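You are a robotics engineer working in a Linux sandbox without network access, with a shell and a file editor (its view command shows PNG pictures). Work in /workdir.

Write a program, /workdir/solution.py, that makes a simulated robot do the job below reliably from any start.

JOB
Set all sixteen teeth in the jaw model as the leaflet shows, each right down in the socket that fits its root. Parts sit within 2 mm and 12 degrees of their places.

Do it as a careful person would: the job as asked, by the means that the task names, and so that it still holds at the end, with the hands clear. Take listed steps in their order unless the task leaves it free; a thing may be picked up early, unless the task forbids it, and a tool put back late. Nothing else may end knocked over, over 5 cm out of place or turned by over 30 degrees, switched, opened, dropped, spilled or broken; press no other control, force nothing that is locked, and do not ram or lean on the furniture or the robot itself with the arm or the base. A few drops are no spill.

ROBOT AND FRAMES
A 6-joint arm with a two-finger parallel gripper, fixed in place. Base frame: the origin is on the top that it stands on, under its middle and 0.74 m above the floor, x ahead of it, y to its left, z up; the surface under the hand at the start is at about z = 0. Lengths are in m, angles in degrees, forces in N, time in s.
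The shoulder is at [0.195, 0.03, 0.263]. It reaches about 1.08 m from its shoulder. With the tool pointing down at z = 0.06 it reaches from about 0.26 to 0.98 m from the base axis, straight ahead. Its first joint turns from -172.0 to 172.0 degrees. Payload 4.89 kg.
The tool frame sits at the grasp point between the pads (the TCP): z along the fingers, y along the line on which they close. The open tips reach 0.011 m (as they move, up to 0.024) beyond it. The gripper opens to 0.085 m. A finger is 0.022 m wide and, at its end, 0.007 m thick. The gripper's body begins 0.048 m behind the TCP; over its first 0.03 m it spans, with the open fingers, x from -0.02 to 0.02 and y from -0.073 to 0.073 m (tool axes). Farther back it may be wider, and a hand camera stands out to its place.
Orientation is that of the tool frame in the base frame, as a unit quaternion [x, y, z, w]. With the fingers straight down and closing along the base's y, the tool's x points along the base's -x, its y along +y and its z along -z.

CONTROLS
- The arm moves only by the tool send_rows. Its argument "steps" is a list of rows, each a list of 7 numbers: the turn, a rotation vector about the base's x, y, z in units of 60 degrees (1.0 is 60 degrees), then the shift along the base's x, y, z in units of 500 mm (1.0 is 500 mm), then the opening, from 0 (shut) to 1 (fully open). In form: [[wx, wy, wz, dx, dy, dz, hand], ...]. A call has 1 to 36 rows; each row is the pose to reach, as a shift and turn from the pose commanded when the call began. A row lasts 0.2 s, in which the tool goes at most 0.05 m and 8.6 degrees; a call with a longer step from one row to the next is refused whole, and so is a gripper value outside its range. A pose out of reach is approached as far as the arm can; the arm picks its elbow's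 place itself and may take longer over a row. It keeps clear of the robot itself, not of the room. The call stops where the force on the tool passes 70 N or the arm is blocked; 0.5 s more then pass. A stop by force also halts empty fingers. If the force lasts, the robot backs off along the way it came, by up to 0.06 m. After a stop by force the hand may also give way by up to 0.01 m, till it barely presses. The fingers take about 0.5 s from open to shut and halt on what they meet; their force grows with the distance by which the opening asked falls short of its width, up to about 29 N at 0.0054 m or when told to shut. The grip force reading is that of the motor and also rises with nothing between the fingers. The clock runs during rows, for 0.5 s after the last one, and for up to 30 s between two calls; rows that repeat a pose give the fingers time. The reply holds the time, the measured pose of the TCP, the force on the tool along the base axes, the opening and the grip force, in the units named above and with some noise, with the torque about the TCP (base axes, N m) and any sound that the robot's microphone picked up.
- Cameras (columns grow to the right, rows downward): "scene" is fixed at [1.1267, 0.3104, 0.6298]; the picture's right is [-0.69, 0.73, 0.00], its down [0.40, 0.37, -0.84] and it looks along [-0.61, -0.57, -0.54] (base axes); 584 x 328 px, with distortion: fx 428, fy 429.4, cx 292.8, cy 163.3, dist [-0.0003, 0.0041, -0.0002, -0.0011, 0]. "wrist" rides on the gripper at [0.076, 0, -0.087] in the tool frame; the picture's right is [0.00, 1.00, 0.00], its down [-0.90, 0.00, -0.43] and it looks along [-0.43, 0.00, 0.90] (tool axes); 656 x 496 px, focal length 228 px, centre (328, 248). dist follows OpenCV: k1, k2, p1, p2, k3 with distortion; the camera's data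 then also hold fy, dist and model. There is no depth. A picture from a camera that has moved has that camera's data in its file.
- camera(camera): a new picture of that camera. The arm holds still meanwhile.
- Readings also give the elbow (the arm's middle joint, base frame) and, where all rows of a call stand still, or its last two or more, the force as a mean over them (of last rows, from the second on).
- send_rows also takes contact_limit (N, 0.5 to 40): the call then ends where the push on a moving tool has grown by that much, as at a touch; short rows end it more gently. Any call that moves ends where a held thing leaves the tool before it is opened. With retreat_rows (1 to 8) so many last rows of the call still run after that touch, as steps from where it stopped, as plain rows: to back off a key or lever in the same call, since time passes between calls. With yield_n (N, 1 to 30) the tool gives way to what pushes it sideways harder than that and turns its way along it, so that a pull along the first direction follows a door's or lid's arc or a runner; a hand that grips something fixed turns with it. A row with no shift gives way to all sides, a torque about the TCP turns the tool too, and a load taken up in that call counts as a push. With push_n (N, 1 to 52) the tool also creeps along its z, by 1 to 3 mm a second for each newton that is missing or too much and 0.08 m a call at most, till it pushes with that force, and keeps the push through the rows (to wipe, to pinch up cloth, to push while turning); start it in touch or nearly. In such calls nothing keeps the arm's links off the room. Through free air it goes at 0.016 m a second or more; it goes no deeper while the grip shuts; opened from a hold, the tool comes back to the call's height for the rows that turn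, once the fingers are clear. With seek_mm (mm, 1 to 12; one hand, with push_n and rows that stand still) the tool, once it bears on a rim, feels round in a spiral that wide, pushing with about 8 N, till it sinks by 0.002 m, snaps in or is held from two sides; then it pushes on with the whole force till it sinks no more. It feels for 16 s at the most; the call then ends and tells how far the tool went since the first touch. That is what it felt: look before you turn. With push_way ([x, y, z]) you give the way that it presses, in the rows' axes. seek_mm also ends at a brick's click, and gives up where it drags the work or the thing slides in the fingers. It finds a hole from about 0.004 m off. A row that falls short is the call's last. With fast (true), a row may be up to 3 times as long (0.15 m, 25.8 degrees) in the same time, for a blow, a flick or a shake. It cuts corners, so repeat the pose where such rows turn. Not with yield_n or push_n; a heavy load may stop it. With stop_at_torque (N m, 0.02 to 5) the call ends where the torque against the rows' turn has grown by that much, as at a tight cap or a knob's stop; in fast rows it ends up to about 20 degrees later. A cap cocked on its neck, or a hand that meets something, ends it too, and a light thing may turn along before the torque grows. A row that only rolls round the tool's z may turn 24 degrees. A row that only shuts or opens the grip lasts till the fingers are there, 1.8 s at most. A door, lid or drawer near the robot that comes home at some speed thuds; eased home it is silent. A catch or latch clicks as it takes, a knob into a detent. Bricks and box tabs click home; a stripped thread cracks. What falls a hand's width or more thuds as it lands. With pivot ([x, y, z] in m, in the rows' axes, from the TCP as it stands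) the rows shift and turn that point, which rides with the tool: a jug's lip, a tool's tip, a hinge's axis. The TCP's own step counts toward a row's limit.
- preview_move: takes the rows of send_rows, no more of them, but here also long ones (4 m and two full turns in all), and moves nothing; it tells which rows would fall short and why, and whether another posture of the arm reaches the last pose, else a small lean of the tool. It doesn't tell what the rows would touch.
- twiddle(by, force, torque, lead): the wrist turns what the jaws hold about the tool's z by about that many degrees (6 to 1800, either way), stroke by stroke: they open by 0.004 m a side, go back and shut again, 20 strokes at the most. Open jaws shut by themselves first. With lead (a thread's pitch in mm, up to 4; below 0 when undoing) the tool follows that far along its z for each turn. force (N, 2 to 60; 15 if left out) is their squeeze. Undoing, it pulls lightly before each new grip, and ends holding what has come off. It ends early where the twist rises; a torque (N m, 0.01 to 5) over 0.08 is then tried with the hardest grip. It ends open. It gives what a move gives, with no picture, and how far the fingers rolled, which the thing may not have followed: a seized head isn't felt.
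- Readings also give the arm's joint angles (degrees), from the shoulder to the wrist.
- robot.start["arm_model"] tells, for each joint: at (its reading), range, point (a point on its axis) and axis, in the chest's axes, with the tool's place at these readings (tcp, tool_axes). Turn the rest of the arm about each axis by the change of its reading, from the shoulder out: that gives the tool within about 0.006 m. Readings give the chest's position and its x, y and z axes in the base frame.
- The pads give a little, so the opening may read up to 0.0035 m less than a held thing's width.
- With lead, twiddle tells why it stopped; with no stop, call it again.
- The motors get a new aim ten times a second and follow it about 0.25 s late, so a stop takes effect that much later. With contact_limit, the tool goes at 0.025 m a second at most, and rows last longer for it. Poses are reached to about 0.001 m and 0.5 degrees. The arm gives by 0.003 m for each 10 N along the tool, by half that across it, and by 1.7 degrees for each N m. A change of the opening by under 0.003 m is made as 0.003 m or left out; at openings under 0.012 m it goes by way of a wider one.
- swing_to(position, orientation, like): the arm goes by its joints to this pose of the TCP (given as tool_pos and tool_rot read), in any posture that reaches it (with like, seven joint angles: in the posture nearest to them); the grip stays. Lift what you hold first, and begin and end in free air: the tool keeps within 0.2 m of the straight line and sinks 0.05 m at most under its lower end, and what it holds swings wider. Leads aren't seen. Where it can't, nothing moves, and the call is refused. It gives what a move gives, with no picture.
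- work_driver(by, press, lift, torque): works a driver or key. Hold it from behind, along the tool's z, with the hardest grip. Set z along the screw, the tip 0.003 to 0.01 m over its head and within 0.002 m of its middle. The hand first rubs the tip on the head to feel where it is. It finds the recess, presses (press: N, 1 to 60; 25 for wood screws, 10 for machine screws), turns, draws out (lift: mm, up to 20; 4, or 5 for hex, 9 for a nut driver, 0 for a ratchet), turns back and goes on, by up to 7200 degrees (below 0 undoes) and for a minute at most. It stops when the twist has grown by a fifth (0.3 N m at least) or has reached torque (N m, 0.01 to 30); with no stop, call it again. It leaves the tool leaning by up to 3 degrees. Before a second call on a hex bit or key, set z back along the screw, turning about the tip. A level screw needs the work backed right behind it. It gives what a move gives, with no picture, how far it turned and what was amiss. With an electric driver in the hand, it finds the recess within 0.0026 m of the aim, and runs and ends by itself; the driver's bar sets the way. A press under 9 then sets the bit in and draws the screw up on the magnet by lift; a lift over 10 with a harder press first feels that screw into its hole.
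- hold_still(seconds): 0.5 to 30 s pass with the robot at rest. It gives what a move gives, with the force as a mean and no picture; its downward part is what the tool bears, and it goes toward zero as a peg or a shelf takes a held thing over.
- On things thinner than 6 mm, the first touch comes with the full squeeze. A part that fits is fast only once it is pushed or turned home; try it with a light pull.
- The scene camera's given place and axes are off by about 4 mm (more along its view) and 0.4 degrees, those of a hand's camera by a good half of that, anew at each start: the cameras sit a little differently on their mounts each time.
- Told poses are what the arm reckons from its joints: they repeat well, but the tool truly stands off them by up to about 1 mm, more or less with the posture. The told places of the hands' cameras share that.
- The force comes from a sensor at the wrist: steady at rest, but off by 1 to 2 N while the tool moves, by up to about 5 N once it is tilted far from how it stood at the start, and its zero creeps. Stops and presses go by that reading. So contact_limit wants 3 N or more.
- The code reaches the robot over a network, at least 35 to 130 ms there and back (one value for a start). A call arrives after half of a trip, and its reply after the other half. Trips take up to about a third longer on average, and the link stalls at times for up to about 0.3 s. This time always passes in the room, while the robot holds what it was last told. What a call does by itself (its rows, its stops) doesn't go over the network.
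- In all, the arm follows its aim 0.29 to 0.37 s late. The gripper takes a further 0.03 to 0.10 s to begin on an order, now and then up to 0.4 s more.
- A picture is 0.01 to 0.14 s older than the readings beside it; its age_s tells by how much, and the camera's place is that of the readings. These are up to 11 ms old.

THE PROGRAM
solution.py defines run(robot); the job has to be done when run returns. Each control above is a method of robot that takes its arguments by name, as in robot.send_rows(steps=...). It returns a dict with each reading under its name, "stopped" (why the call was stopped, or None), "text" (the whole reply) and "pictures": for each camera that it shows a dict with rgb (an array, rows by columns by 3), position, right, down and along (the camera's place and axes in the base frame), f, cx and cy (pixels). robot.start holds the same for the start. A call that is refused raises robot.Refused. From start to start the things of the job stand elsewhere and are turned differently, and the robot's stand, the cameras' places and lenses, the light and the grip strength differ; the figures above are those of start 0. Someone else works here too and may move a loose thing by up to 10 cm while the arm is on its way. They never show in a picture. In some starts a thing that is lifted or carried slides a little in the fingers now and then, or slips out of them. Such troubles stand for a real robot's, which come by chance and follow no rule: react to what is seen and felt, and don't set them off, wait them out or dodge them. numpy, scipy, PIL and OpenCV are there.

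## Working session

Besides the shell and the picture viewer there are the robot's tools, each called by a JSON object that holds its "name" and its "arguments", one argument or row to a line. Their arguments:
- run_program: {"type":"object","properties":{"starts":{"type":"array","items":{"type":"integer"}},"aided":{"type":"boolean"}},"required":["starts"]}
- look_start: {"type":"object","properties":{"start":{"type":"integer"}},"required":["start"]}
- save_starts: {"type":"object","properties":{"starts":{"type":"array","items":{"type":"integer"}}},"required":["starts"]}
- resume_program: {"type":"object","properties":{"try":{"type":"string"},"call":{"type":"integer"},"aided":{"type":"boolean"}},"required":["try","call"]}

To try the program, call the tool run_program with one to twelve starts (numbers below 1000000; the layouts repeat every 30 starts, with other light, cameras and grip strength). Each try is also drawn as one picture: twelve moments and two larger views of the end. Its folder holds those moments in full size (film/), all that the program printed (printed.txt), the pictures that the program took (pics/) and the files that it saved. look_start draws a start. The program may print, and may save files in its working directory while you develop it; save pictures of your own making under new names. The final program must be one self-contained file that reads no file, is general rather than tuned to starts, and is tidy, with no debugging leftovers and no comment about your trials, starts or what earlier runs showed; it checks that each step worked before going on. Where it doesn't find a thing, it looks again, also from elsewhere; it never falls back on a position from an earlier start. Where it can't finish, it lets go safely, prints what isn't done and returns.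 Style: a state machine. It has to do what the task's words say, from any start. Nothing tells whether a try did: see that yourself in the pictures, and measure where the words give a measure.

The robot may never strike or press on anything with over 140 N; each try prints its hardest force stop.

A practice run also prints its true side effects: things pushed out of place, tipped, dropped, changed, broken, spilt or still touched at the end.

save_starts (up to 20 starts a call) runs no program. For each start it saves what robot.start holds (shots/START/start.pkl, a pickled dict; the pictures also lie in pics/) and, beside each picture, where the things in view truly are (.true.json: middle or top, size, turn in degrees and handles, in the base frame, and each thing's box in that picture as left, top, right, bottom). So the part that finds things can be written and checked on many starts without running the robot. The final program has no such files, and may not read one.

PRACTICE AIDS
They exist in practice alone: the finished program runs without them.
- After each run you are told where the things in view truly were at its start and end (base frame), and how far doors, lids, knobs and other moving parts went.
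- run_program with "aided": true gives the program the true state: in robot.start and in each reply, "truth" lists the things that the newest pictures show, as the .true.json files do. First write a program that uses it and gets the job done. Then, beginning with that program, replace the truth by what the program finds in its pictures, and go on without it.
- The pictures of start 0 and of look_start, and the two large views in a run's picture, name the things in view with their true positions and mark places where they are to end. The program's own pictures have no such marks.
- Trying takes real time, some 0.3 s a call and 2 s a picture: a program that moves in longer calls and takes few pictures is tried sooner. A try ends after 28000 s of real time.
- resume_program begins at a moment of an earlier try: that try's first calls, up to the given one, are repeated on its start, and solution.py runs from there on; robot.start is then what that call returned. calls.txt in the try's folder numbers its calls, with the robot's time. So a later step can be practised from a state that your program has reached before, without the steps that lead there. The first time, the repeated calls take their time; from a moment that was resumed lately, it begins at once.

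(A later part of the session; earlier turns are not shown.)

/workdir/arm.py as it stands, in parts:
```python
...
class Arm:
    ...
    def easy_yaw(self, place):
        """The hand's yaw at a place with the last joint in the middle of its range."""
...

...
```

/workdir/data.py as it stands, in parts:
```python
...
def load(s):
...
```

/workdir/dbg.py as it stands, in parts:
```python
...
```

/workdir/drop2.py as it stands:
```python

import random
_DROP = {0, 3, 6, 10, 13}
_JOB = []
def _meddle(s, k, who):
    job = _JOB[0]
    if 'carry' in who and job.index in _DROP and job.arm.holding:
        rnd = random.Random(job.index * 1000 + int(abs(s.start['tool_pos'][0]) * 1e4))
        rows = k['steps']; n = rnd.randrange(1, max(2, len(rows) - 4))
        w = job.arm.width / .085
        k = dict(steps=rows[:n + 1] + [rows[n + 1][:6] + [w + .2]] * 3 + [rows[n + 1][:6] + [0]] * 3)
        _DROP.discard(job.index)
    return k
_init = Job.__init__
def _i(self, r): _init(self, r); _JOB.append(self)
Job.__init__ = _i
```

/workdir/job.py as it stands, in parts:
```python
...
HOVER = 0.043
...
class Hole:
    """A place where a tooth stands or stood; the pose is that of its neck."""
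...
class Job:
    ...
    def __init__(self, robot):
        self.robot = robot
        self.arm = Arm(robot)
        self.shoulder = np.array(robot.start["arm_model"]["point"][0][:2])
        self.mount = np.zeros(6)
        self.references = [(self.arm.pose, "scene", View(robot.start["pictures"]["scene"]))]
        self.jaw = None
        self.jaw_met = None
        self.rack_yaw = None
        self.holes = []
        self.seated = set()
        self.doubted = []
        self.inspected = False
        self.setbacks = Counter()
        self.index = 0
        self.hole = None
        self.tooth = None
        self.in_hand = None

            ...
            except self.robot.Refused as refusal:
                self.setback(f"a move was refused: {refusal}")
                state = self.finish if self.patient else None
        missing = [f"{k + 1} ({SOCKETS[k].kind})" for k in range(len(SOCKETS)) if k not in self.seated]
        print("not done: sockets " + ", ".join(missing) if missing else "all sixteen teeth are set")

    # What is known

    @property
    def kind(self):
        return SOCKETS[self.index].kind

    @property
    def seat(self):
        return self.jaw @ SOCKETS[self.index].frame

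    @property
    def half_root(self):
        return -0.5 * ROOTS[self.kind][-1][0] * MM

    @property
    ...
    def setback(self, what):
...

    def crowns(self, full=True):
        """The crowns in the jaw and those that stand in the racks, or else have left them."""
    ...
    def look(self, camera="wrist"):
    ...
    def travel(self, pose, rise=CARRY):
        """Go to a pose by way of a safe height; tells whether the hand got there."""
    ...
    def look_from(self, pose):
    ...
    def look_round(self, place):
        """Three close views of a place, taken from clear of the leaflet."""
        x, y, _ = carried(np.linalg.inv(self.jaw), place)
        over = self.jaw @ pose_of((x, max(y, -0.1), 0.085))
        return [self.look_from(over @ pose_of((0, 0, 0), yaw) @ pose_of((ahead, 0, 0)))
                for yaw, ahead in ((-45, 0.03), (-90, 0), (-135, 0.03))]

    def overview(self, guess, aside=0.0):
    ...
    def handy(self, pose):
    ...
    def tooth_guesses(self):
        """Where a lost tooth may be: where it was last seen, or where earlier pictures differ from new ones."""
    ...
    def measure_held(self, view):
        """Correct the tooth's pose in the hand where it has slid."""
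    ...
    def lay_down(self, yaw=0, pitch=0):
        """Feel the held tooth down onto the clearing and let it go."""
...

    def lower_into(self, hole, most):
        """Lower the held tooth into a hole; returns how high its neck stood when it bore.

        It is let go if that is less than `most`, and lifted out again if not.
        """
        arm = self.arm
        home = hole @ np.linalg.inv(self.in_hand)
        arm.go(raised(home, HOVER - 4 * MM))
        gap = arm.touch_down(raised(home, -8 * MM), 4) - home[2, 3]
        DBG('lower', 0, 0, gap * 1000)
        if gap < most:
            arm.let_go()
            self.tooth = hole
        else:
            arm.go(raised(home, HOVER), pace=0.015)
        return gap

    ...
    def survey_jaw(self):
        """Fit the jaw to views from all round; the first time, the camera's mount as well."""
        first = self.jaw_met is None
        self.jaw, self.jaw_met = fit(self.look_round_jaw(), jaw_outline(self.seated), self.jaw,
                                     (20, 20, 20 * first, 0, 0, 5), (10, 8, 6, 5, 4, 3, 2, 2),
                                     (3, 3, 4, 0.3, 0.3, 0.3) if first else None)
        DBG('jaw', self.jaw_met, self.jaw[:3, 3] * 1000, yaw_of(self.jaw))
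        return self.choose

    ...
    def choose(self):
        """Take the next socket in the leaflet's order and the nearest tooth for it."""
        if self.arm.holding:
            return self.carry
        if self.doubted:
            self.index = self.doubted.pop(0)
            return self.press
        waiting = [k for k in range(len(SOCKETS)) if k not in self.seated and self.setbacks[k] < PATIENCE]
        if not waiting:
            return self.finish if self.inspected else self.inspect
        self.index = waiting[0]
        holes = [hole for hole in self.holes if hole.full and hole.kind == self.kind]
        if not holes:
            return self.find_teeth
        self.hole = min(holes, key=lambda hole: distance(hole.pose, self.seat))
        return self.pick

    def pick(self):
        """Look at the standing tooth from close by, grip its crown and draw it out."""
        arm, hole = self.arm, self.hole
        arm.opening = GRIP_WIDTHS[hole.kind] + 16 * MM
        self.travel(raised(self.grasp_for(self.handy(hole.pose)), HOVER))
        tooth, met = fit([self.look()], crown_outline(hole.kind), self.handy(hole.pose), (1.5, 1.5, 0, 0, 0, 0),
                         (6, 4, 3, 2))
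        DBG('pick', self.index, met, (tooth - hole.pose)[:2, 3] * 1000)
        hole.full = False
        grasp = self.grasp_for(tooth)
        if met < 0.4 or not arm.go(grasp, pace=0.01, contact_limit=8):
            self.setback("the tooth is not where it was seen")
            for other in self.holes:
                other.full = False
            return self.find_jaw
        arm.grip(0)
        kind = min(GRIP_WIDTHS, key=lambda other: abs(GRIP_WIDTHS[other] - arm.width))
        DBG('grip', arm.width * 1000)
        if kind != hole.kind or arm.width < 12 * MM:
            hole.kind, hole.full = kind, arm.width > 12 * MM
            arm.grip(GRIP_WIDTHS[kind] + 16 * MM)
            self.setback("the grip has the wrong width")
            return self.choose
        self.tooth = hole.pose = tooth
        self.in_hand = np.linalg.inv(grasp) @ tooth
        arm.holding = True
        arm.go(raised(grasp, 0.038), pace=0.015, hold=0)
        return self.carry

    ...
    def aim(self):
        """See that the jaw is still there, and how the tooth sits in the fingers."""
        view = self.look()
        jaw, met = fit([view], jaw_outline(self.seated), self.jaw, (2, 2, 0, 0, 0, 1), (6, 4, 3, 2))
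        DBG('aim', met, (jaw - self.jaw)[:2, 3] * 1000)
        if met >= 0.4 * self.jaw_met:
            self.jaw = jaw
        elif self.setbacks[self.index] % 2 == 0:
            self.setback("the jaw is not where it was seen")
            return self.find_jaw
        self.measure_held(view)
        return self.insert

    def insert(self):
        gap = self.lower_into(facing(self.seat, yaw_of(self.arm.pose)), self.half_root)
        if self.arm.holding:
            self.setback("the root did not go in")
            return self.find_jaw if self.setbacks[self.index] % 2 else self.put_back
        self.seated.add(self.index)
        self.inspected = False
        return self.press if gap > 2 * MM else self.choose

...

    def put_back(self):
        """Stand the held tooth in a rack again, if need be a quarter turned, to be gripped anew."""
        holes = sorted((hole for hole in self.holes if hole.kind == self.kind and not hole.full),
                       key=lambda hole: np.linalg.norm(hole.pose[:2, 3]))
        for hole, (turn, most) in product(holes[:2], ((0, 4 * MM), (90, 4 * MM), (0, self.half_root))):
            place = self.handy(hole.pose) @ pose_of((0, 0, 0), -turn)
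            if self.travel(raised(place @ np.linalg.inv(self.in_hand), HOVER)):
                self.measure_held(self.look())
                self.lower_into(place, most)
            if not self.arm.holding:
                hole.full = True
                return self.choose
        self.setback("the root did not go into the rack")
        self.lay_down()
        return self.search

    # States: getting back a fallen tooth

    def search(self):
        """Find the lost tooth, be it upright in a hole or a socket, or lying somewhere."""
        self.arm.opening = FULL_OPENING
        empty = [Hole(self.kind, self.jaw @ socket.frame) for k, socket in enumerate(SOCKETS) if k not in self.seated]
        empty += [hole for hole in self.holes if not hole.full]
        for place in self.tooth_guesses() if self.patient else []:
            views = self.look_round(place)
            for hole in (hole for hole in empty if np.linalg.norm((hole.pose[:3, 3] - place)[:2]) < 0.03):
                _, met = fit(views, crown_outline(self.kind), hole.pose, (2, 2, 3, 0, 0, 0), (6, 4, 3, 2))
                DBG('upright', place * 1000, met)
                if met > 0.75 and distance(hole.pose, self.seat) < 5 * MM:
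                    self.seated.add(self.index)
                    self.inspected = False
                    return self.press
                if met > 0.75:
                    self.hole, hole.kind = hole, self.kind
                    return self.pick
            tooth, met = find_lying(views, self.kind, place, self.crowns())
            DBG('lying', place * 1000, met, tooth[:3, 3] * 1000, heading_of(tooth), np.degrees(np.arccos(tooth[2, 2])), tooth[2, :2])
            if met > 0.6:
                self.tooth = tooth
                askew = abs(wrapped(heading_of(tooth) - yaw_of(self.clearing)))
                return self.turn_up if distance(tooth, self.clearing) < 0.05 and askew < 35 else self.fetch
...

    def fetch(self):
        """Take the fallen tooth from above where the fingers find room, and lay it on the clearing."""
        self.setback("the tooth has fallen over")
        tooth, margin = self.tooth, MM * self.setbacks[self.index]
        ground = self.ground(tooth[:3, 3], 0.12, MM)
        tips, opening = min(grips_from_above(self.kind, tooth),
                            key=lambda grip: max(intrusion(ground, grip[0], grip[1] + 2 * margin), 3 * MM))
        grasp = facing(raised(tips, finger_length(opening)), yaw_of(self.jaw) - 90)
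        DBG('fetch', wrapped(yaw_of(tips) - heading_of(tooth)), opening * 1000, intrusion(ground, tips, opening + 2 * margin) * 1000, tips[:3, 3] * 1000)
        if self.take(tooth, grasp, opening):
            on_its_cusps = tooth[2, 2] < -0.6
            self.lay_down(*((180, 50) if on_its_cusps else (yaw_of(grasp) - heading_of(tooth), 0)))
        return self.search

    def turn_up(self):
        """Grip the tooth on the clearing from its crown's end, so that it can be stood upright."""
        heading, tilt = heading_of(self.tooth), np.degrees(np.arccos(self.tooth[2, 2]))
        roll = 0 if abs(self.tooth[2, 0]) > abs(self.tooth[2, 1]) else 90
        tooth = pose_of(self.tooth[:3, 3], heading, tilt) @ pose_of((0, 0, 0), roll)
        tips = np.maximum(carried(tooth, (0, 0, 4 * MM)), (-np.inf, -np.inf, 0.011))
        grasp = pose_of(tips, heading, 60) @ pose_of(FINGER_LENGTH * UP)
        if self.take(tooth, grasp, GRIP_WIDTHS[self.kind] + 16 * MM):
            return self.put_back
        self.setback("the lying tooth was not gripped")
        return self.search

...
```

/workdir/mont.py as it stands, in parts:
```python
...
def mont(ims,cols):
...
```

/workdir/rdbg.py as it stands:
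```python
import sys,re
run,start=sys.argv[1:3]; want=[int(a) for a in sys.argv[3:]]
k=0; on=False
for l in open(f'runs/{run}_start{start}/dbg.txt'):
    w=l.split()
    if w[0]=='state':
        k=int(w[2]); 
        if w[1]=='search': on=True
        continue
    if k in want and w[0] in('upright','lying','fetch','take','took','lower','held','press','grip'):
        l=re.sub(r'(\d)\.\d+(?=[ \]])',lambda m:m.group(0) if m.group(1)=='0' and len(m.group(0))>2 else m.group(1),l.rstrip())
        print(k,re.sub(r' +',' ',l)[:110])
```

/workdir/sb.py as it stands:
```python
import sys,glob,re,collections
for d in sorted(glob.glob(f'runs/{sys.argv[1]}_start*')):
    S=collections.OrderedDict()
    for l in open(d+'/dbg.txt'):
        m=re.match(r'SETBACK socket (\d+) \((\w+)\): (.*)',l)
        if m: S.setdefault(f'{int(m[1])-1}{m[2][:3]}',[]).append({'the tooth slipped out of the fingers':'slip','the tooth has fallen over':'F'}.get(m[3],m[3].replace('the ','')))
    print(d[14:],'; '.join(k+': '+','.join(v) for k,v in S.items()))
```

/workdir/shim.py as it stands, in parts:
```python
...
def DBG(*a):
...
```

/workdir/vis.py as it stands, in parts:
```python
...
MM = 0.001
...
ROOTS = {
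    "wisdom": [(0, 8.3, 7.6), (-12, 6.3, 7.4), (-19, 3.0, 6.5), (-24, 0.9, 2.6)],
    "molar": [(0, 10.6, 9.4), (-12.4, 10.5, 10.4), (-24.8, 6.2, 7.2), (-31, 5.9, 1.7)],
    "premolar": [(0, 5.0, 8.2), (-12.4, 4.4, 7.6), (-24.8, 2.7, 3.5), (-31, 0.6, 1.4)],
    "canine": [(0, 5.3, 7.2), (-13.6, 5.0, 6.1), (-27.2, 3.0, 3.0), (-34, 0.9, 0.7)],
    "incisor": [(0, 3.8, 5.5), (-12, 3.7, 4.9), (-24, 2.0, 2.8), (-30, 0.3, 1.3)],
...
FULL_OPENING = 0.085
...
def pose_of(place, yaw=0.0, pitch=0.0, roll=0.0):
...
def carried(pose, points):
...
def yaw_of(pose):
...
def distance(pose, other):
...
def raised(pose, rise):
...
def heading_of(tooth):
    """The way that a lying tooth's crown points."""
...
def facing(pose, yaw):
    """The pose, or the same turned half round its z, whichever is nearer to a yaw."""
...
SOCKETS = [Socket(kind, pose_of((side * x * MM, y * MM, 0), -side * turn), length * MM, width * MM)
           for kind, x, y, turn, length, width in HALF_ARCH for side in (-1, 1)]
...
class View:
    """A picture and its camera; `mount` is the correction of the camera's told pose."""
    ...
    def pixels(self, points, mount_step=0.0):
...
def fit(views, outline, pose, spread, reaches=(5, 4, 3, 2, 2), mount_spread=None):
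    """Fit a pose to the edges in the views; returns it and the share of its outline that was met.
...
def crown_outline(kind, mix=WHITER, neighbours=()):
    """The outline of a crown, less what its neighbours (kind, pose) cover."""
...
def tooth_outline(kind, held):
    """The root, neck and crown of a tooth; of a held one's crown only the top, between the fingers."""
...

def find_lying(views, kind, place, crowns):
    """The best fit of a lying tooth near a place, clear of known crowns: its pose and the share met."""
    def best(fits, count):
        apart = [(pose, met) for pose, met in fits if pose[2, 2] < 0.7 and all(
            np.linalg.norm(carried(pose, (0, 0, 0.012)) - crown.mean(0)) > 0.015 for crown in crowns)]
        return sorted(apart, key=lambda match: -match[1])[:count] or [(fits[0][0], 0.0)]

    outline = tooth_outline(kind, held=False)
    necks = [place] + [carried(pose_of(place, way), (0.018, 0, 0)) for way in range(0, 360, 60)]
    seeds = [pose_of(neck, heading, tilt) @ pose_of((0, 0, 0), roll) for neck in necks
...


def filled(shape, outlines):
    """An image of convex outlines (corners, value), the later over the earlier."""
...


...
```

{"name": "run_program", "arguments": {
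  "starts": [3,11,13,20]
}}

```text
start 3: the program ran to its end; ended at 1528 s after 738 calls; force stops 0; side effects: none; picture: runs/020_start3/film.png
truly, at the start (base frame, m): molar tooth middle [0.9, -0.201, 0.041], turned 180.0 degrees; incisor tooth middle [0.824, -0.201, 0.044], turned -180.0 degrees; premolar tooth middle [0.9, -0.267, 0.042], turned -180.0 degrees; wisdom tooth middle [0.824, -0.267, 0.043], turned -180.0 degrees; canine tooth middle [0.9, -0.333, 0.045], turned -180.0 degrees; molar tooth middle [0.824, -0.333, 0.041], turned -180.0 degrees; incisor tooth middle [0.9, -0.399, 0.044], turned -180.0 degrees; premolar tooth middle [0.824, -0.399, 0.042], turned -180.0 degrees; premolar tooth middle [0.41, -0.201, 0.042], turned 180.0 degrees; molar tooth middle [0.334, -0.201, 0.041], turned -180.0 degrees; wisdom tooth middle [0.41, -0.267, 0.043], turned 180.0 degrees; incisor tooth middle [0.334, -0.267, 0.044], turned -180.0 degrees; incisor tooth middle [0.41, -0.333, 0.044], turned 180.0 degrees; canine tooth middle [0.334, -0.333, 0.045], turned -180.0 degrees; molar tooth middle [0.41, -0.399, 0.041], turned -180.0 degrees; premolar tooth middle [0.334, -0.399, 0.042], turned 180.0 degrees
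truly, at the end (base frame, m): molar tooth middle [0.717, -0.35, 0.061], turned 100.0 degrees; incisor tooth middle [0.612, -0.235, 0.064], turned -152.0 degrees; premolar tooth middle [0.693, -0.267, 0.062], turned 118.0 degrees; wisdom tooth middle [0.721, -0.382, 0.063], turned 99.0 degrees; canine tooth middle [0.596, -0.248, 0.065], turned -136.0 degrees; molar tooth middle [0.563, -0.313, 0.061], turned -106.0 degrees; incisor tooth middle [0.648, -0.23, 0.064], turned 167.0 degrees; premolar tooth middle [0.702, -0.288, 0.062], turned 109.0 degrees; premolar tooth middle [0.572, -0.286, 0.062], turned 65.0 degrees; molar tooth middle [0.71, -0.316, 0.061], turned 103.0 degrees; wisdom tooth middle [0.549, -0.378, 0.063], turned -99.0 degrees; incisor tooth middle [0.629, -0.23, 0.064], turned -171.0 degrees; incisor tooth middle [0.665, -0.236, 0.064], turned 149.0 degrees; canine tooth middle [0.335, -0.334, 0.06], turned -121.0 degrees; molar tooth middle [0.555, -0.347, 0.061], turned -102.0 degrees; premolar tooth middle [0.582, -0.265, 0.062], turned -121.0 degrees
not done: sockets 12 (canine)

start 11: the program ran to its end; ended at 828 s after 409 calls; force stops 0; side effects: none; picture: runs/020_start11/film.png
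truly, at the start (base frame, m): molar tooth middle [0.9, -0.201, 0.041], turned 180.0 degrees; incisor tooth middle [0.824, -0.201, 0.044], turned -180.0 degrees; premolar tooth middle [0.9, -0.267, 0.042], turned -180.0 degrees; wisdom tooth middle [0.824, -0.267, 0.043], turned -180.0 degrees; canine tooth middle [0.9, -0.333, 0.045], turned -180.0 degrees; molar tooth middle [0.824, -0.333, 0.041], turned -180.0 degrees; incisor tooth middle [0.9, -0.399, 0.044], turned -180.0 degrees; premolar tooth middle [0.824, -0.399, 0.042], turned -180.0 degrees; premolar tooth middle [0.41, -0.201, 0.042], turned 180.0 degrees; molar tooth middle [0.334, -0.201, 0.041], turned -180.0 degrees; wisdom tooth middle [0.41, -0.267, 0.043], turned 180.0 degrees; incisor tooth middle [0.334, -0.267, 0.044], turned -180.0 degrees; incisor tooth middle [0.41, -0.333, 0.044], turned 180.0 degrees; canine tooth middle [0.334, -0.333, 0.045], turned -180.0 degrees; molar tooth middle [0.41, -0.399, 0.041], turned -180.0 degrees; premolar tooth middle [0.334, -0.399, 0.042], turned 180.0 degrees
truly, at the end (base frame, m): molar tooth middle [0.694, -0.342, 0.061], turned 100.0 degrees; incisor tooth middle [0.64, -0.229, 0.064], turned -33.0 degrees; premolar tooth middle [0.669, -0.26, 0.062], turned 119.0 degrees; wisdom tooth middle [0.698, -0.373, 0.063], turned 97.0 degrees; canine tooth middle [0.656, -0.242, 0.065], turned 133.0 degrees; molar tooth middle [0.539, -0.307, 0.061], turned 75.0 degrees; incisor tooth middle [0.623, -0.223, 0.064], turned 168.0 degrees; premolar tooth middle [0.678, -0.281, 0.062], turned 110.0 degrees; premolar tooth middle [0.548, -0.28, 0.062], turned -112.0 degrees; molar tooth middle [0.686, -0.308, 0.061], turned 103.0 degrees; wisdom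 tooth middle [0.526, -0.372, 0.063], turned 79.0 degrees; incisor tooth middle [0.605, -0.222, 0.064], turned -171.0 degrees; incisor tooth middle [0.587, -0.228, 0.064], turned -151.0 degrees; canine tooth middle [0.571, -0.241, 0.065], turned -134.0 degrees; molar tooth middle [0.532, -0.341, 0.061], turned -102.0 degrees; premolar tooth middle [0.558, -0.259, 0.062], turned -122.0 degrees
all sixteen teeth are set

start 13: the program ran to its end; ended at 966 s after 468 calls; force stops 0; side effects: none; picture: runs/020_start13/film.png
truly, at the start (base frame, m): molar tooth middle [0.9, -0.201, 0.041], turned 180.0 degrees; incisor tooth middle [0.824, -0.201, 0.044], turned -180.0 degrees; premolar tooth middle [0.9, -0.267, 0.042], turned -180.0 degrees; wisdom tooth middle [0.824, -0.267, 0.043], turned -180.0 degrees; canine tooth middle [0.9, -0.333, 0.045], turned -180.0 degrees; molar tooth middle [0.824, -0.333, 0.041], turned -180.0 degrees; incisor tooth middle [0.9, -0.399, 0.044], turned -180.0 degrees; premolar tooth middle [0.824, -0.399, 0.042], turned -180.0 degrees; premolar tooth middle [0.41, -0.201, 0.042], turned 180.0 degrees; molar tooth middle [0.334, -0.201, 0.041], turned -180.0 degrees; wisdom tooth middle [0.41, -0.267, 0.043], turned 180.0 degrees; incisor tooth middle [0.334, -0.267, 0.044], turned -180.0 degrees; incisor tooth middle [0.41, -0.333, 0.044], turned 180.0 degrees; canine tooth middle [0.334, -0.333, 0.045], turned -180.0 degrees; molar tooth middle [0.41, -0.399, 0.041], turned -180.0 degrees; premolar tooth middle [0.334, -0.399, 0.042], turned 180.0 degrees
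truly, at the end (base frame, m): molar tooth middle [0.691, -0.301, 0.061], turned 104.0 degrees; incisor tooth middle [0.643, -0.221, 0.064], turned -28.0 degrees; premolar tooth middle [0.673, -0.253, 0.062], turned 119.0 degrees; wisdom tooth middle [0.704, -0.366, 0.063], turned 98.0 degrees; canine tooth middle [0.659, -0.235, 0.065], turned 133.0 degrees; molar tooth middle [0.698, -0.334, 0.061], turned 98.0 degrees; incisor tooth middle [0.627, -0.216, 0.064], turned 168.0 degrees; premolar tooth middle [0.682, -0.273, 0.062], turned 110.0 degrees; premolar tooth middle [0.553, -0.273, 0.062], turned -113.0 degrees; molar tooth middle [0.544, -0.301, 0.061], turned -106.0 degrees; wisdom tooth middle [0.454, -0.287, 0.019], turned 163.0 degrees; incisor tooth middle [0.608, -0.215, 0.064], turned -169.0 degrees; incisor tooth middle [0.591, -0.222, 0.064], turned -150.0 degrees; canine tooth middle [0.575, -0.234, 0.065], turned -133.0 degrees; molar tooth middle [0.537, -0.334, 0.061], turned -102.0 degrees; premolar tooth middle [0.562, -0.253, 0.062], turned -120.0 degrees
not done: sockets 1 (wisdom)

start 20: the program ran to its end; ended at 855 s after 408 calls; force stops 0; side effects: none; picture: runs/020_start20/film.png
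truly, at the start (base frame, m): molar tooth middle [0.9, -0.201, 0.041], turned 180.0 degrees; incisor tooth middle [0.824, -0.201, 0.044], turned -180.0 degrees; premolar tooth middle [0.9, -0.267, 0.042], turned -180.0 degrees; wisdom tooth middle [0.824, -0.267, 0.043], turned -180.0 degrees; canine tooth middle [0.9, -0.333, 0.045], turned -180.0 degrees; molar tooth middle [0.824, -0.333, 0.041], turned -180.0 degrees; incisor tooth middle [0.9, -0.399, 0.044], turned -180.0 degrees; premolar tooth middle [0.824, -0.399, 0.042], turned -180.0 degrees; premolar tooth middle [0.41, -0.201, 0.042], turned 180.0 degrees; molar tooth middle [0.334, -0.201, 0.041], turned -180.0 degrees; wisdom tooth middle [0.41, -0.267, 0.043], turned 180.0 degrees; incisor tooth middle [0.334, -0.267, 0.044], turned -180.0 degrees; incisor tooth middle [0.41, -0.333, 0.044], turned 180.0 degrees; canine tooth middle [0.334, -0.333, 0.045], turned -180.0 degrees; molar tooth middle [0.41, -0.399, 0.041], turned -180.0 degrees; premolar tooth middle [0.334, -0.399, 0.042], turned 180.0 degrees
truly, at the end (base frame, m): molar tooth middle [0.699, -0.334, 0.061], turned 100.0 degrees; incisor tooth middle [0.644, -0.221, 0.064], turned 150.0 degrees; premolar tooth middle [0.673, -0.252, 0.062], turned 119.0 degrees; wisdom tooth middle [0.703, -0.366, 0.063], turned 97.0 degrees; canine tooth middle [0.659, -0.234, 0.065], turned 133.0 degrees; molar tooth middle [0.544, -0.301, 0.061], turned -104.0 degrees; incisor tooth middle [0.627, -0.215, 0.064], turned 168.0 degrees; premolar tooth middle [0.682, -0.273, 0.062], turned 110.0 degrees; premolar tooth middle [0.553, -0.273, 0.062], turned 68.0 degrees; molar tooth middle [0.691, -0.3, 0.061], turned 104.0 degrees; wisdom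 tooth middle [0.531, -0.366, 0.063], turned -97.0 degrees; incisor tooth middle [0.608, -0.215, 0.064], turned -170.0 degrees; incisor tooth middle [0.591, -0.222, 0.064], turned -151.0 degrees; canine tooth middle [0.575, -0.234, 0.065], turned -137.0 degrees; molar tooth middle [0.536, -0.335, 0.061], turned -101.0 degrees; premolar tooth middle [0.562, -0.253, 0.062], turned -120.0 degrees
all sixteen teeth are set
```

```bash
cd /workdir && python sb.py 020; echo S3; python rdbg.py 020 3 0 3 6 | grep -v "upright\|lying.* 0\.[0-5][0-9]* \[" | cut -c1-80 | head -60; grep -n "^jaw\|^sight" runs/020_start3/dbg.txt; echo S13;  python rdbg.py 020 13 0 | grep -v "upright" | cut -c1-80 | head -16
```

```text
11 0wis: slip,F; 3mol: slip,F; 6pre: slip,F; 10can: slip; 13inc: slip,F
13 0wis: slip,F,F,F,F,F,F,F,tooth was not found; 3mol: slip; 6pre: slip,F,F; 10can: slip,F; 13inc: slip,F,F
20 0wis: slip,F; 3mol: slip,F,F; 6pre: slip,F; 10can: slip; 13inc: slip,F
3 0wis: slip,F; 3mol: slip,F,F; 6pre: slip,F,root did not go into rack; 10can: slip,F,F,tooth is not where it was seen; 11can: no such tooth stands in racks,tooth was not found,no such tooth stands in racks,tooth was not found,no such tooth stands in racks,tooth was not found,no such tooth stands in racks,tooth was not found; 13inc: slip
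S3
0 grip 26.7
0 lying [ 484 -300.52 18] 0.8 [ 481 -303 20.46] 77 65 [-0.91 0.02]
0 fetch -75 48 -0.69 [ 478 -304 9 ]
0 take 0.44 None
0 took 43.5
0 lying [626 -93 15 ] 0.85 [619 -91 11] -10.18 66 [-0.91 0.11]
0 take 0.47 None
0 took 26.1
0 held 0.75 1.31
0 lower 0 0 1.5
0 grip 26.4
0 held 0.82 0.71
0 lower 0 0 8.49
0 press wisdom 0 0 -0.01 0 0 0
3 grip 29.9
3 lying [ 776 -332 18] 1 [ 772 -332 58] -95 162 [-0.14 -0.26]
3 fetch 0.0 40.4 -1 [ 772 -335 46]
3 take 0.45 None
3 took 33.6
3 lying [632 -89 29] 0.81 [651 -87 13] 169 70.06 [-0.05 0.94]
3 fetch 0.0 38 -8 [643 -86 8]
3 take 0.39 None
3 took 32.5
3 lying [617 -88 16] 0.83 [611 -87 12] -6 70.0 [0.1 0.93]
3 take 0.76 None
3 took 32.5
3 held 0.59 2.14
3 lower 0 0 1.39
3 grip 29.9
3 held 0.78 1.8
3 lower 0 0 0.96
6 grip 24.4
6 lying [ 460.45 -174 18] 0.84 [ 451 -181 16] 78 82 [-0.9 0.42]
6 fetch -30.0 33 -3 [ 456 -169 12]
6 take 0.7 None
6 took 27.3
6 lying [614. -84 9] 0.94 [606 -83 10.25] -15 83 [-0.87 0.48]
6 take 0.53 None
6 took 24.9
6 held 0.58 0.67
6 lower 0 0 18.04
6 held 0.7 1.75
6 lower 0 0 18.61
6 held 0.58 0.79
6 lower 0 0 18.21
6 lying [620.25 -89 35] 0.95 [641. -95 9] 19 78 [-0.98 -0.05]
6 take 0.6 None
6 took 24.1
6 held 0.68 2.5
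6 lower 0 0 0.62
6 grip 24.4
6 held 0.77 0.68
6 lower 0 0 0.79
2:sight 0.86
4:jaw 0.98 [ 618.02 -298.52   64.81] 0.04
260:sight 0.89
262:jaw 0.86 [ 637.51 -312.58   64.81] -1.06
S13
0 grip 26.9
0 lying [ 409 -267 54] 0.31 [ 422 -273 42] -28 104 [-0.94 0.25]
0 lying [ 461 -290.83 20.47] 0.62 [ 459 -279 30.11] 16 161 [-0.29 0.15]
0 fetch 0.0 34 -8 [ 467. -277 18]
0 take 4 stopped in row 10: the force on the tool changed by as much as was aske
0 lying [ 461 -279 22] 0.59 [ 461 -279 31] 37 171 [-0.06 0.13]
0 lying [ 463 -290.83 20.47] 0.61 [ 461 -279 30.59] 81 174 [-0. 0.09]
0 fetch -75 33 -7 [ 461 -278 17]
0 take 6 stopped in row 10: the force on the tool changed by as much as was aske
0 lying [ 461 -278 22] 0.68 [ 459 -279 30.51] 45 173 [0.11 0.05]
0 fetch -30.0 34 -7 [ 465 -277 18]
0 take 4 stopped in row 10: the force on the tool changed by as much as was aske
0 lying [ 460.6 -278 22] 0.66 [ 460.65 -277 30.47] -5 177 [ 0.05 -0.01]
0 fetch 0.0 33 -8 [ 461 -277 18 ]
0 take 4 stopped in row 10: the force on the tool changed by as much as was aske
0 lying [ 461 -277 22] 0.64 [ 459 -278 31] 49 172 [0.12 0.05]
```

```bash
cd /workdir && sed -n 195,262p runs/020_start3/dbg.txt | grep -v "^upright\|^state\|^grip" | cut -c1-120 | sed 's/  */ /g'; cat > t17.py <<'E'
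import pickle,sys,numpy as np,cv2
exec(open('vis.py').read()); from mont import mont
ims=[]
for st,c,sl in (('13',(.454,-.287,.019),slice(3,6)),):
    L=pickle.load(open(f'runs/020_start{st}/log.pkl','rb'))
    V=[View(r['pictures']['wrist']) for w,r in L if 'look_round' in w][sl]
    for v in V:
        u,w=v.pixels(np.array(c)).astype(int); h=54
        im=cv2.copyMakeBorder(v.rgb.astype('u1')[...,::-1],h,h,h,h,0)[w:w+2*h,u:u+2*h]
        ims.append(cv2.resize(im,(324,324),interpolation=cv2.INTER_CUBIC))
cv2.imwrite('v/a.png',mont(ims,3))
E
python t17.py
```

```text
lower 0 0 8.59
press premolar 0 0 -0.11 0 0 0
pick 8 1.0 [ 0.06 -0.42]
aim 0.8 [ 0.45 -0.71]
held 0.92 1.12
lower 0 0 2.09
press premolar 0 0 -0.01 0 0 0
pick 9 1.0 [-0.02 0.15]
aim 0.89 [-0.3 0.56]
held 0.85 1.03
lower 0 0 0.28
pick 10 1.0 [-0.05 -0.44]
SETBACK socket 11 (canine): the tooth slipped out of the fingers
lying [ 334.85 -333.95 52.81] 0.29 [ 334.98 -336.8 30.89] -93.19 160.71 [-0.3 0.13]
lying [ 524.54 -274.57 38.11] 0.92 [ 510.63 -277.27 37.87] 64.76 83.34 [-0.99 0.07]
SETBACK socket 11 (canine): the tooth has fallen over
fetch -60.0 51.86 -1.93 [ 499.76 -284.89 30.04]
take 0.17 None
took 12.8
lying [636.09 -98.66 15.58] 0.96 [ 620.77 -111.22 9.99] -85.53 76.64 [-0.74 0.63]
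SETBACK socket 11 (canine): the tooth has fallen over
fetch 0.0 28.45 -6.57 [ 621.45 -119.95 6.57]
take 0.65 None
took 20.3
lying [617.49 -89.23 11.74] 0.99 [609.85 -88.68 10.09] -5.74 76.11 [-0.76 0.61]
take 0.67 None
took 20.3
held 0.73 1.8
lower 0 0 16.57
held 0.81 0.6
lower 0 0 14.57
held 0.79 1.19
lower 0 0 16.17
pick 10 0.26 [2.35 0.75]
SETBACK socket 11 (canine): the tooth is not where it was seen
sight 0.89
jaw 0.86 [ 637.51 -312.58 64.81] -1.06
```

View /workdir/v/a.png

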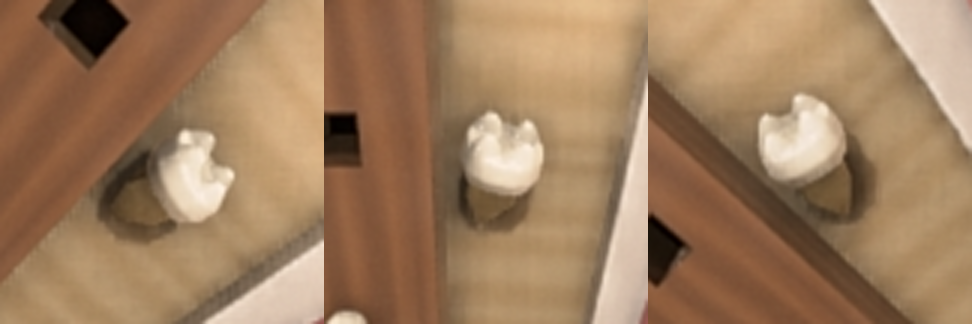

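```bash
cd /workdir && python - <<'E'
v=open('vis.py').read()
a=v.index("def find_lying("); b=v.index("def filled(")
v=v[:a]+'''def find_standing(views, kind, hole):
    """The best fit of a tooth in a hole, right down or proud and twisted: its pose and the share met."""
    seeds = [hole @ pose_of((0, 0, rise * MM), yaw) for rise in (0, 7, 14, 21) for yaw in range(0, 180, 30)]
    pose, met = max((fit(views, crown_outline(kind), seed, (2, 2, 4, 3, 3, 12)) for seed in seeds),
                    key=lambda match: match[1])
    return hole if distance(pose, hole) < 3 * MM else pose, met


def find_lying(views, kind, place, crowns):
    """The best fit of a fallen tooth near a place, clear of known crowns: its pose and the share met."""
    def credible(pose, met):
        middle = carried(pose, (0, 0, 0.012))
        apart = all(np.linalg.norm(middle - crown.mean(0)) > 0.015 for crown in crowns)
        return apart and (abs(pose[2, 2]) < 0.6 or pose[2, 2] < 0 and met > 0.85)

    def best(seeds, count, *settings):
        fits = (fit(views, tooth_outline(kind, held=False), seed, *settings) for seed in seeds)
        return sorted((match for match in fits if credible(*match)), key=lambda match: -match[1])[:count]

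    necks = [place] + [carried(pose_of(place, way), (0.018, 0, 0)) for way in range(0, 360, 60)]
    seeds = [pose_of(neck, heading, tilt) @ pose_of((0, 0, 0), roll) for neck in necks
             for heading in range(0, 360, 30) for tilt, roll in ((78, 0), (78, 90), (180, 0))]
    rough = best(seeds, 10, (8, 8, 8, 20, 20, 0), (12, 9, 6, 4))
    fine = best([pose @ pose_of((0, 0, 0), roll) for pose, _ in rough for roll in (-30, 0, 30)], 1, (3, 3, 3, 8, 8, 15))
    return fine[0] if fine else (None, 0.0)


'''+v[b:]
open('vis.py','w').write(v)

j=open('job.py').read()
j=j.replace('''        """Three close views of a place, taken from clear of the leaflet."""
        x, y, _ = carried(np.linalg.inv(self.jaw), place)
        over = self.jaw @ pose_of((x, max(y, -0.1), 0.085))
        return [self.look_from(over @ pose_of((0, 0, 0), yaw) @ pose_of((ahead, 0, 0)))
                for yaw, ahead in ((-45, 0.03), (-90, 0), (-135, 0.03))]
''','''        """Close views of a place from four sides, taken from clear of the leaflet."""
        x, y, _ = carried(np.linalg.inv(self.jaw), place)
        return [self.look_from(self.jaw @ pose_of((x + right, max(y + front, -0.14), 0.085), yaw))
                for right, front, yaw in ((0.02, 0, 0), (0, 0, -90), (0, -0.11, -90), (-0.02, 0, -180))]
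''')
j=j.replace("        self.jaw_met = None\n","        self.jaw_met = None\n        self.just_surveyed = False\n")
j=j.replace('''        DBG('jaw', self.jaw_met''','''        self.just_surveyed = True
        DBG('jaw', self.jaw_met''')
j=j.replace('''        arm, hole = self.arm, self.hole
''','''        arm, hole = self.arm, self.hole
        self.just_surveyed = False
''')
j=j.replace('''        if met >= 0.4 * self.jaw_met:
            self.jaw = jaw
        elif self.setbacks[self.index] % 2 == 0:
''','''        if met >= 0.4 * self.jaw_met and distance(jaw @ SOCKETS[self.index].frame, self.seat) < 2.5 * MM:
            self.jaw = jaw
        elif not self.just_surveyed:
''')
j=j.replace("return self.find_jaw if self.setbacks[self.index] % 2 else self.put_back","return self.put_back if self.just_surveyed else self.find_jaw")
j=j.replace('''    @property
    def half_root(self):
        return -0.5 * ROOTS[self.kind][-1][0] * MM

''','')
j=j.replace('''    def lower_into(self, hole, most):
        """Lower the held tooth into a hole; returns how high its neck stood when it bore.

        It is let go if that is less than `most`, and lifted out again if not.
        """''','''    def lower_into(self, hole, share):
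        """Lower the held tooth into a hole; returns how high its neck stood when it bore.

        It is let go if that share of its root is in, and lifted out again if not.
        """''').replace("if gap < most:","if gap < (share - 1) * ROOTS[self.kind][-1][0] * MM:").replace("self.half_root)\n        if self.arm.holding","0.5)\n        if self.arm.holding")
a=j.index("    def put_back(self):"); b=j.index("    def fetch(self):")
j=j[:a]+'''    def put_back(self):
        """Stand the held tooth in a rack again, from where it can be gripped anew."""
        holes = [hole.pose for hole in self.holes if hole.kind == self.kind and not hole.full]
        for hole in sorted(holes, key=lambda hole: np.linalg.norm(hole[:2, 3])):
            if yaw_of(self.handy(hand := hole @ np.linalg.inv(self.in_hand))) != yaw_of(hand):
                hole = hole @ pose_of((0, 0, 0), 180)
            if self.travel(raised(hole @ np.linalg.inv(self.in_hand), HOVER)):
                self.measure_held(self.look())
                self.lower_into(hole, 0.33)
            if not self.arm.holding:
                return self.search
        self.setback("the root did not go into the rack")
        self.lay_down()
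        return self.search

    # States: getting back a fallen tooth

    def search(self):
        """Find the loose tooth, be it upright in a hole or a socket, or lying somewhere."""
        self.arm.opening = FULL_OPENING
        empty = [self.jaw @ socket.frame for k, socket in enumerate(SOCKETS) if k not in self.seated]
        empty += [hole.pose for hole in self.holes if not hole.full]
        for place in self.tooth_guesses() if self.patient else []:
            views = self.look_round(place)
            standing = [find_standing(views, self.kind, hole) for hole in empty
                        if np.linalg.norm((hole[:3, 3] - place)[:2]) < 0.025]
            tooth, met = max([find_lying(views, self.kind, place, self.crowns())]
                             + [match for match in standing if match[1] > 0.75], key=lambda match: match[1])
            DBG('lying', place * 1000, met, *([tooth[:3, 3] * 1000, heading_of(tooth), np.degrees(np.arccos(min(tooth[2, 2], 1))), tooth[2, :2], yaw_of(tooth)] if met else []), [round(float(m), 2) for _, m in standing])
            if met > 0.55:
                self.tooth = tooth
                return self.sort_out
        self.setback("the tooth was not found")
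        return self.choose

    def sort_out(self):
        """Decide by the found tooth's pose how to go on."""
        tooth, clearing = self.tooth, self.clearing
        if distance(tooth, self.seat) < MM:
            self.seated.add(self.index)
            self.inspected = False
            return self.press
        if tooth[2, 2] > 0.6:
            self.hole = Hole(self.kind, tooth)
            return self.pick
        in_line = tooth[:3, 2] @ clearing[:3, 0] > 0.75
        return self.turn_up if in_line and distance(tooth, clearing) < 0.05 else self.fetch

'''+j[b:]
a=j.index("        heading, tilt = heading_of(self.tooth), np.deg"); b=j.index("        tips = np.maximum(")
j=j[:a]+"        tooth = self.tooth\n"+j[b:]
j=j.replace("grasp = pose_of(tips, heading, 60)","grasp = pose_of(tips, heading_of(tooth), 60)")
open('job.py','w').write(j)
E
python t19.py 020 13 0 | head -5; python t19.py 020 3 3 | head -5;  python t19.py 020 3 10 | head -5; python dbg.py 017 v | grep aim | sed 's/.*| //' | tr '\n' ' '
```

```text
[ 410. -268.   54.] 0.31 -> 0.34 [ 422. -272.   44.] -27 104 2.7
[ 462. -291.   20.] 0.62 -> 0.57 [ 460. -286.   24.] 76 94 2.7
[ 462. -279.   23.] 0.59 -> 0.58 [ 459. -285.   24.] 68 76 2.7
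[ 464. -291.   20.] 0.61 -> 0.6 [ 460. -286.   25.] 72 95 2.8
[ 462. -279.   23.] 0.68 -> 0.58 [ 459. -286.   24.] 74 95 2.7
[ 825. -333.   53.] 0.31 -> 0.28 [ 809. -340.   39.] -153 111 3.2
[ 771. -372.   19.] 0.46 -> 0.38 [ 777. -386.   15.] 118 83 3.0
[ 777. -332.   19.] 1.0 -> 1.0 [ 773. -332.   58.] -95 162 3.0
[632. -90.  29.] 0.81 -> 0.82 [652. -88.  14.] 170 70 2.9
[618. -88.  16.] 0.83 -> 0.83 [611. -88.  13.] -7 70 2.8
[ 335. -334.   53.] 0.29 -> 0.26 [ 334. -341.   48.] -93 78 2.9
[ 525. -275.   38.] 0.92 -> 0.92 [ 511. -277.   38.] 65 83 2.8
[636. -99.  16.] 0.96 -> 0.97 [ 621. -111.   10.] -86 77 2.4
[617. -89.  12.] 0.99 -> 0.99 [610. -89.  10.] -6 77 2.7
max 0.85 max 0.76 max 1.04 max 0.55 max 0.99 max 1.04 max 0.59 max 1.12 max 0.59 max 0.78 max 0.41 max 0.64 
```

```bash
cd /workdir && python - <<'E'
j=open('job.py').read()
j=j.replace('''            if yaw_of(self.handy(hand := hole @ np.linalg.inv(self.in_hand))) != yaw_of(hand):
                hole = hole @ pose_of((0, 0, 0), 180)
''','''            hole = facing(hole, self.arm.easy_yaw(hole[:3, 3]) + yaw_of(self.in_hand))
''')
open('job.py','w').write(j)
d=open('drop2.py').read().replace("_DROP = {0, 3, 6, 10, 13}","_DROP = {0, 1, 4, 7, 10, 11, 14}")
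open('drop2.py','w').write(d)
E
cat vis.py arm.py job.py shim.py drop2.py > solution.py
```

```text
(no output)
```

{"name": "run_program", "arguments": {
  "starts": [3,13,2066,2008]
}}

```text
start 3: the program ran to its end; ended at 1610 s after 736 calls; force stops 0; side effects: none; picture: runs/021_start3/film.png
truly, at the start (base frame, m): molar tooth middle [0.9, -0.201, 0.041], turned 180.0 degrees; incisor tooth middle [0.824, -0.201, 0.044], turned -180.0 degrees; premolar tooth middle [0.9, -0.267, 0.042], turned -180.0 degrees; wisdom tooth middle [0.824, -0.267, 0.043], turned -180.0 degrees; canine tooth middle [0.9, -0.333, 0.045], turned -180.0 degrees; molar tooth middle [0.824, -0.333, 0.041], turned -180.0 degrees; incisor tooth middle [0.9, -0.399, 0.044], turned -180.0 degrees; premolar tooth middle [0.824, -0.399, 0.042], turned -180.0 degrees; premolar tooth middle [0.41, -0.201, 0.042], turned 180.0 degrees; molar tooth middle [0.334, -0.201, 0.041], turned -180.0 degrees; wisdom tooth middle [0.41, -0.267, 0.043], turned 180.0 degrees; incisor tooth middle [0.334, -0.267, 0.044], turned -180.0 degrees; incisor tooth middle [0.41, -0.333, 0.044], turned 180.0 degrees; canine tooth middle [0.334, -0.333, 0.045], turned -180.0 degrees; molar tooth middle [0.41, -0.399, 0.041], turned -180.0 degrees; premolar tooth middle [0.334, -0.399, 0.042], turned 180.0 degrees
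truly, at the end (base frame, m): molar tooth middle [0.69, -0.301, 0.061], turned 103.0 degrees; incisor tooth middle [0.643, -0.222, 0.064], turned 150.0 degrees; premolar tooth middle [0.672, -0.253, 0.062], turned 119.0 degrees; wisdom tooth middle [0.703, -0.368, 0.072], turned 8.0 degrees; canine tooth middle [0.659, -0.235, 0.065], turned -46.0 degrees; molar tooth middle [0.698, -0.335, 0.061], turned 99.0 degrees; incisor tooth middle [0.626, -0.216, 0.064], turned 168.0 degrees; premolar tooth middle [0.682, -0.273, 0.062], turned -67.0 degrees; premolar tooth middle [0.552, -0.274, 0.062], turned -112.0 degrees; molar tooth middle [0.544, -0.301, 0.061], turned -106.0 degrees; wisdom tooth middle [0.531, -0.366, 0.063], turned 80.0 degrees; incisor tooth middle [0.607, -0.216, 0.064], turned 12.0 degrees; incisor tooth middle [0.591, -0.222, 0.064], turned -151.0 degrees; canine tooth middle [0.575, -0.235, 0.065], turned -136.0 degrees; molar tooth middle [0.536, -0.335, 0.061], turned -101.0 degrees; premolar tooth middle [0.561, -0.253, 0.062], turned -121.0 degrees
not done: sockets 2 (wisdom)

start 13: the program ran to its end; ended at 2504 s after 1121 calls; force stops 0; side effects: none; picture: runs/021_start13/film.png
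truly, at the start (base frame, m): molar tooth middle [0.9, -0.201, 0.041], turned 180.0 degrees; incisor tooth middle [0.824, -0.201, 0.044], turned -180.0 degrees; premolar tooth middle [0.9, -0.267, 0.042], turned -180.0 degrees; wisdom tooth middle [0.824, -0.267, 0.043], turned -180.0 degrees; canine tooth middle [0.9, -0.333, 0.045], turned -180.0 degrees; molar tooth middle [0.824, -0.333, 0.041], turned -180.0 degrees; incisor tooth middle [0.9, -0.399, 0.044], turned -180.0 degrees; premolar tooth middle [0.824, -0.399, 0.042], turned -180.0 degrees; premolar tooth middle [0.41, -0.201, 0.042], turned 180.0 degrees; molar tooth middle [0.334, -0.201, 0.041], turned -180.0 degrees; wisdom tooth middle [0.41, -0.267, 0.043], turned 180.0 degrees; incisor tooth middle [0.334, -0.267, 0.044], turned -180.0 degrees; incisor tooth middle [0.41, -0.333, 0.044], turned 180.0 degrees; canine tooth middle [0.334, -0.333, 0.045], turned -180.0 degrees; molar tooth middle [0.41, -0.399, 0.041], turned -180.0 degrees; premolar tooth middle [0.334, -0.399, 0.042], turned 180.0 degrees
truly, at the end (base frame, m): molar tooth middle [0.671, -0.305, 0.061], turned 102.0 degrees; incisor tooth middle [0.628, -0.225, 0.064], turned 146.0 degrees; premolar tooth middle [0.655, -0.257, 0.062], turned 117.0 degrees; wisdom tooth middle [0.681, -0.372, 0.063], turned -84.0 degrees; canine tooth middle [0.396, -0.336, 0.06], turned 1.0 degrees; molar tooth middle [0.677, -0.34, 0.061], turned 98.0 degrees; incisor tooth middle [0.611, -0.218, 0.064], turned 165.0 degrees; premolar tooth middle [0.664, -0.278, 0.062], turned 107.0 degrees; premolar tooth middle [0.534, -0.272, 0.062], turned -115.0 degrees; molar tooth middle [0.525, -0.299, 0.061], turned -107.0 degrees; wisdom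 tooth middle [0.509, -0.362, 0.072], turned 169.0 degrees; incisor tooth middle [0.66, -0.093, 0.008], turned -90.0 degrees; incisor tooth middle [0.576, -0.223, 0.064], turned -154.0 degrees; canine tooth middle [0.643, -0.238, 0.065], turned 131.0 degrees; molar tooth middle [0.516, -0.332, 0.061], turned -104.0 degrees; premolar tooth middle [0.545, -0.252, 0.062], turned -123.0 degrees
not done: sockets 1 (wisdom), 11 (canine), 15 (incisor)

start 2066: the program ran to its end; ended at 1521 s after 702 calls; force stops 0; side effects: none; picture: runs/021_start2066/film.png
truly, at the start (base frame, m): molar tooth middle [0.9, -0.201, 0.041], turned 180.0 degrees; incisor tooth middle [0.824, -0.201, 0.044], turned -180.0 degrees; premolar tooth middle [0.9, -0.267, 0.042], turned -180.0 degrees; wisdom tooth middle [0.824, -0.267, 0.043], turned -180.0 degrees; canine tooth middle [0.9, -0.333, 0.045], turned -180.0 degrees; molar tooth middle [0.824, -0.333, 0.041], turned -180.0 degrees; incisor tooth middle [0.9, -0.399, 0.044], turned -180.0 degrees; premolar tooth middle [0.824, -0.399, 0.042], turned -180.0 degrees; premolar tooth middle [0.41, -0.201, 0.042], turned 180.0 degrees; molar tooth middle [0.334, -0.201, 0.041], turned -180.0 degrees; wisdom tooth middle [0.41, -0.267, 0.043], turned 180.0 degrees; incisor tooth middle [0.334, -0.267, 0.044], turned -180.0 degrees; incisor tooth middle [0.41, -0.333, 0.044], turned 180.0 degrees; canine tooth middle [0.334, -0.333, 0.045], turned -180.0 degrees; molar tooth middle [0.41, -0.399, 0.041], turned -180.0 degrees; premolar tooth middle [0.334, -0.399, 0.042], turned 180.0 degrees
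truly, at the end (base frame, m): molar tooth middle [0.69, -0.301, 0.061], turned 104.0 degrees; incisor tooth middle [0.643, -0.222, 0.064], turned 150.0 degrees; premolar tooth middle [0.672, -0.253, 0.062], turned 121.0 degrees; wisdom tooth middle [0.703, -0.367, 0.063], turned -82.0 degrees; canine tooth middle [0.599, -0.109, 0.008], turned -81.0 degrees; molar tooth middle [0.698, -0.335, 0.061], turned 100.0 degrees; incisor tooth middle [0.626, -0.216, 0.064], turned 169.0 degrees; premolar tooth middle [0.682, -0.274, 0.062], turned -67.0 degrees; premolar tooth middle [0.552, -0.274, 0.062], turned -111.0 degrees; molar tooth middle [0.544, -0.302, 0.061], turned 74.0 degrees; wisdom tooth middle [0.531, -0.365, 0.072], turned 172.0 degrees; incisor tooth middle [0.482, -0.245, 0.019], turned 54.0 degrees; incisor tooth middle [0.591, -0.222, 0.064], turned -150.0 degrees; canine tooth middle [0.574, -0.235, 0.065], turned -133.0 degrees; molar tooth middle [0.536, -0.335, 0.061], turned -101.0 degrees; premolar tooth middle [0.562, -0.253, 0.062], turned -120.0 degrees
not done: sockets 1 (wisdom), 12 (canine), 15 (incisor)

start 2008: the program ran to its end; ended at 1290 s after 573 calls; force stops 0; side effects: none; picture: runs/021_start2008/film.png
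truly, at the start (base frame, m): molar tooth middle [0.9, -0.201, 0.041], turned 180.0 degrees; incisor tooth middle [0.824, -0.201, 0.044], turned -180.0 degrees; premolar tooth middle [0.9, -0.267, 0.042], turned -180.0 degrees; wisdom tooth middle [0.824, -0.267, 0.043], turned -180.0 degrees; canine tooth middle [0.9, -0.333, 0.045], turned -180.0 degrees; molar tooth middle [0.824, -0.333, 0.041], turned -180.0 degrees; incisor tooth middle [0.9, -0.399, 0.044], turned -180.0 degrees; premolar tooth middle [0.824, -0.399, 0.042], turned -180.0 degrees; premolar tooth middle [0.41, -0.201, 0.042], turned 180.0 degrees; molar tooth middle [0.334, -0.201, 0.041], turned -180.0 degrees; wisdom tooth middle [0.41, -0.267, 0.043], turned 180.0 degrees; incisor tooth middle [0.334, -0.267, 0.044], turned -180.0 degrees; incisor tooth middle [0.41, -0.333, 0.044], turned 180.0 degrees; canine tooth middle [0.334, -0.333, 0.045], turned -180.0 degrees; molar tooth middle [0.41, -0.399, 0.041], turned -180.0 degrees; premolar tooth middle [0.334, -0.399, 0.042], turned 180.0 degrees
truly, at the end (base frame, m): molar tooth middle [0.69, -0.301, 0.061], turned 105.0 degrees; incisor tooth middle [0.644, -0.221, 0.064], turned 150.0 degrees; premolar tooth middle [0.672, -0.252, 0.062], turned 119.0 degrees; wisdom tooth middle [0.703, -0.366, 0.063], turned -82.0 degrees; canine tooth middle [0.659, -0.234, 0.065], turned 133.0 degrees; molar tooth middle [0.698, -0.335, 0.061], turned 100.0 degrees; incisor tooth middle [0.626, -0.215, 0.064], turned 169.0 degrees; premolar tooth middle [0.682, -0.273, 0.062], turned 112.0 degrees; premolar tooth middle [0.553, -0.273, 0.062], turned -111.0 degrees; molar tooth middle [0.544, -0.3, 0.061], turned -105.0 degrees; wisdom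 tooth middle [0.531, -0.366, 0.063], turned 83.0 degrees; incisor tooth middle [0.608, -0.215, 0.064], turned -170.0 degrees; incisor tooth middle [0.591, -0.221, 0.064], turned -150.0 degrees; canine tooth middle [0.575, -0.234, 0.065], turned -135.0 degrees; molar tooth middle [0.537, -0.334, 0.061], turned -101.0 degrees; premolar tooth middle [0.562, -0.252, 0.062], turned -120.0 degrees
all sixteen teeth are set
```

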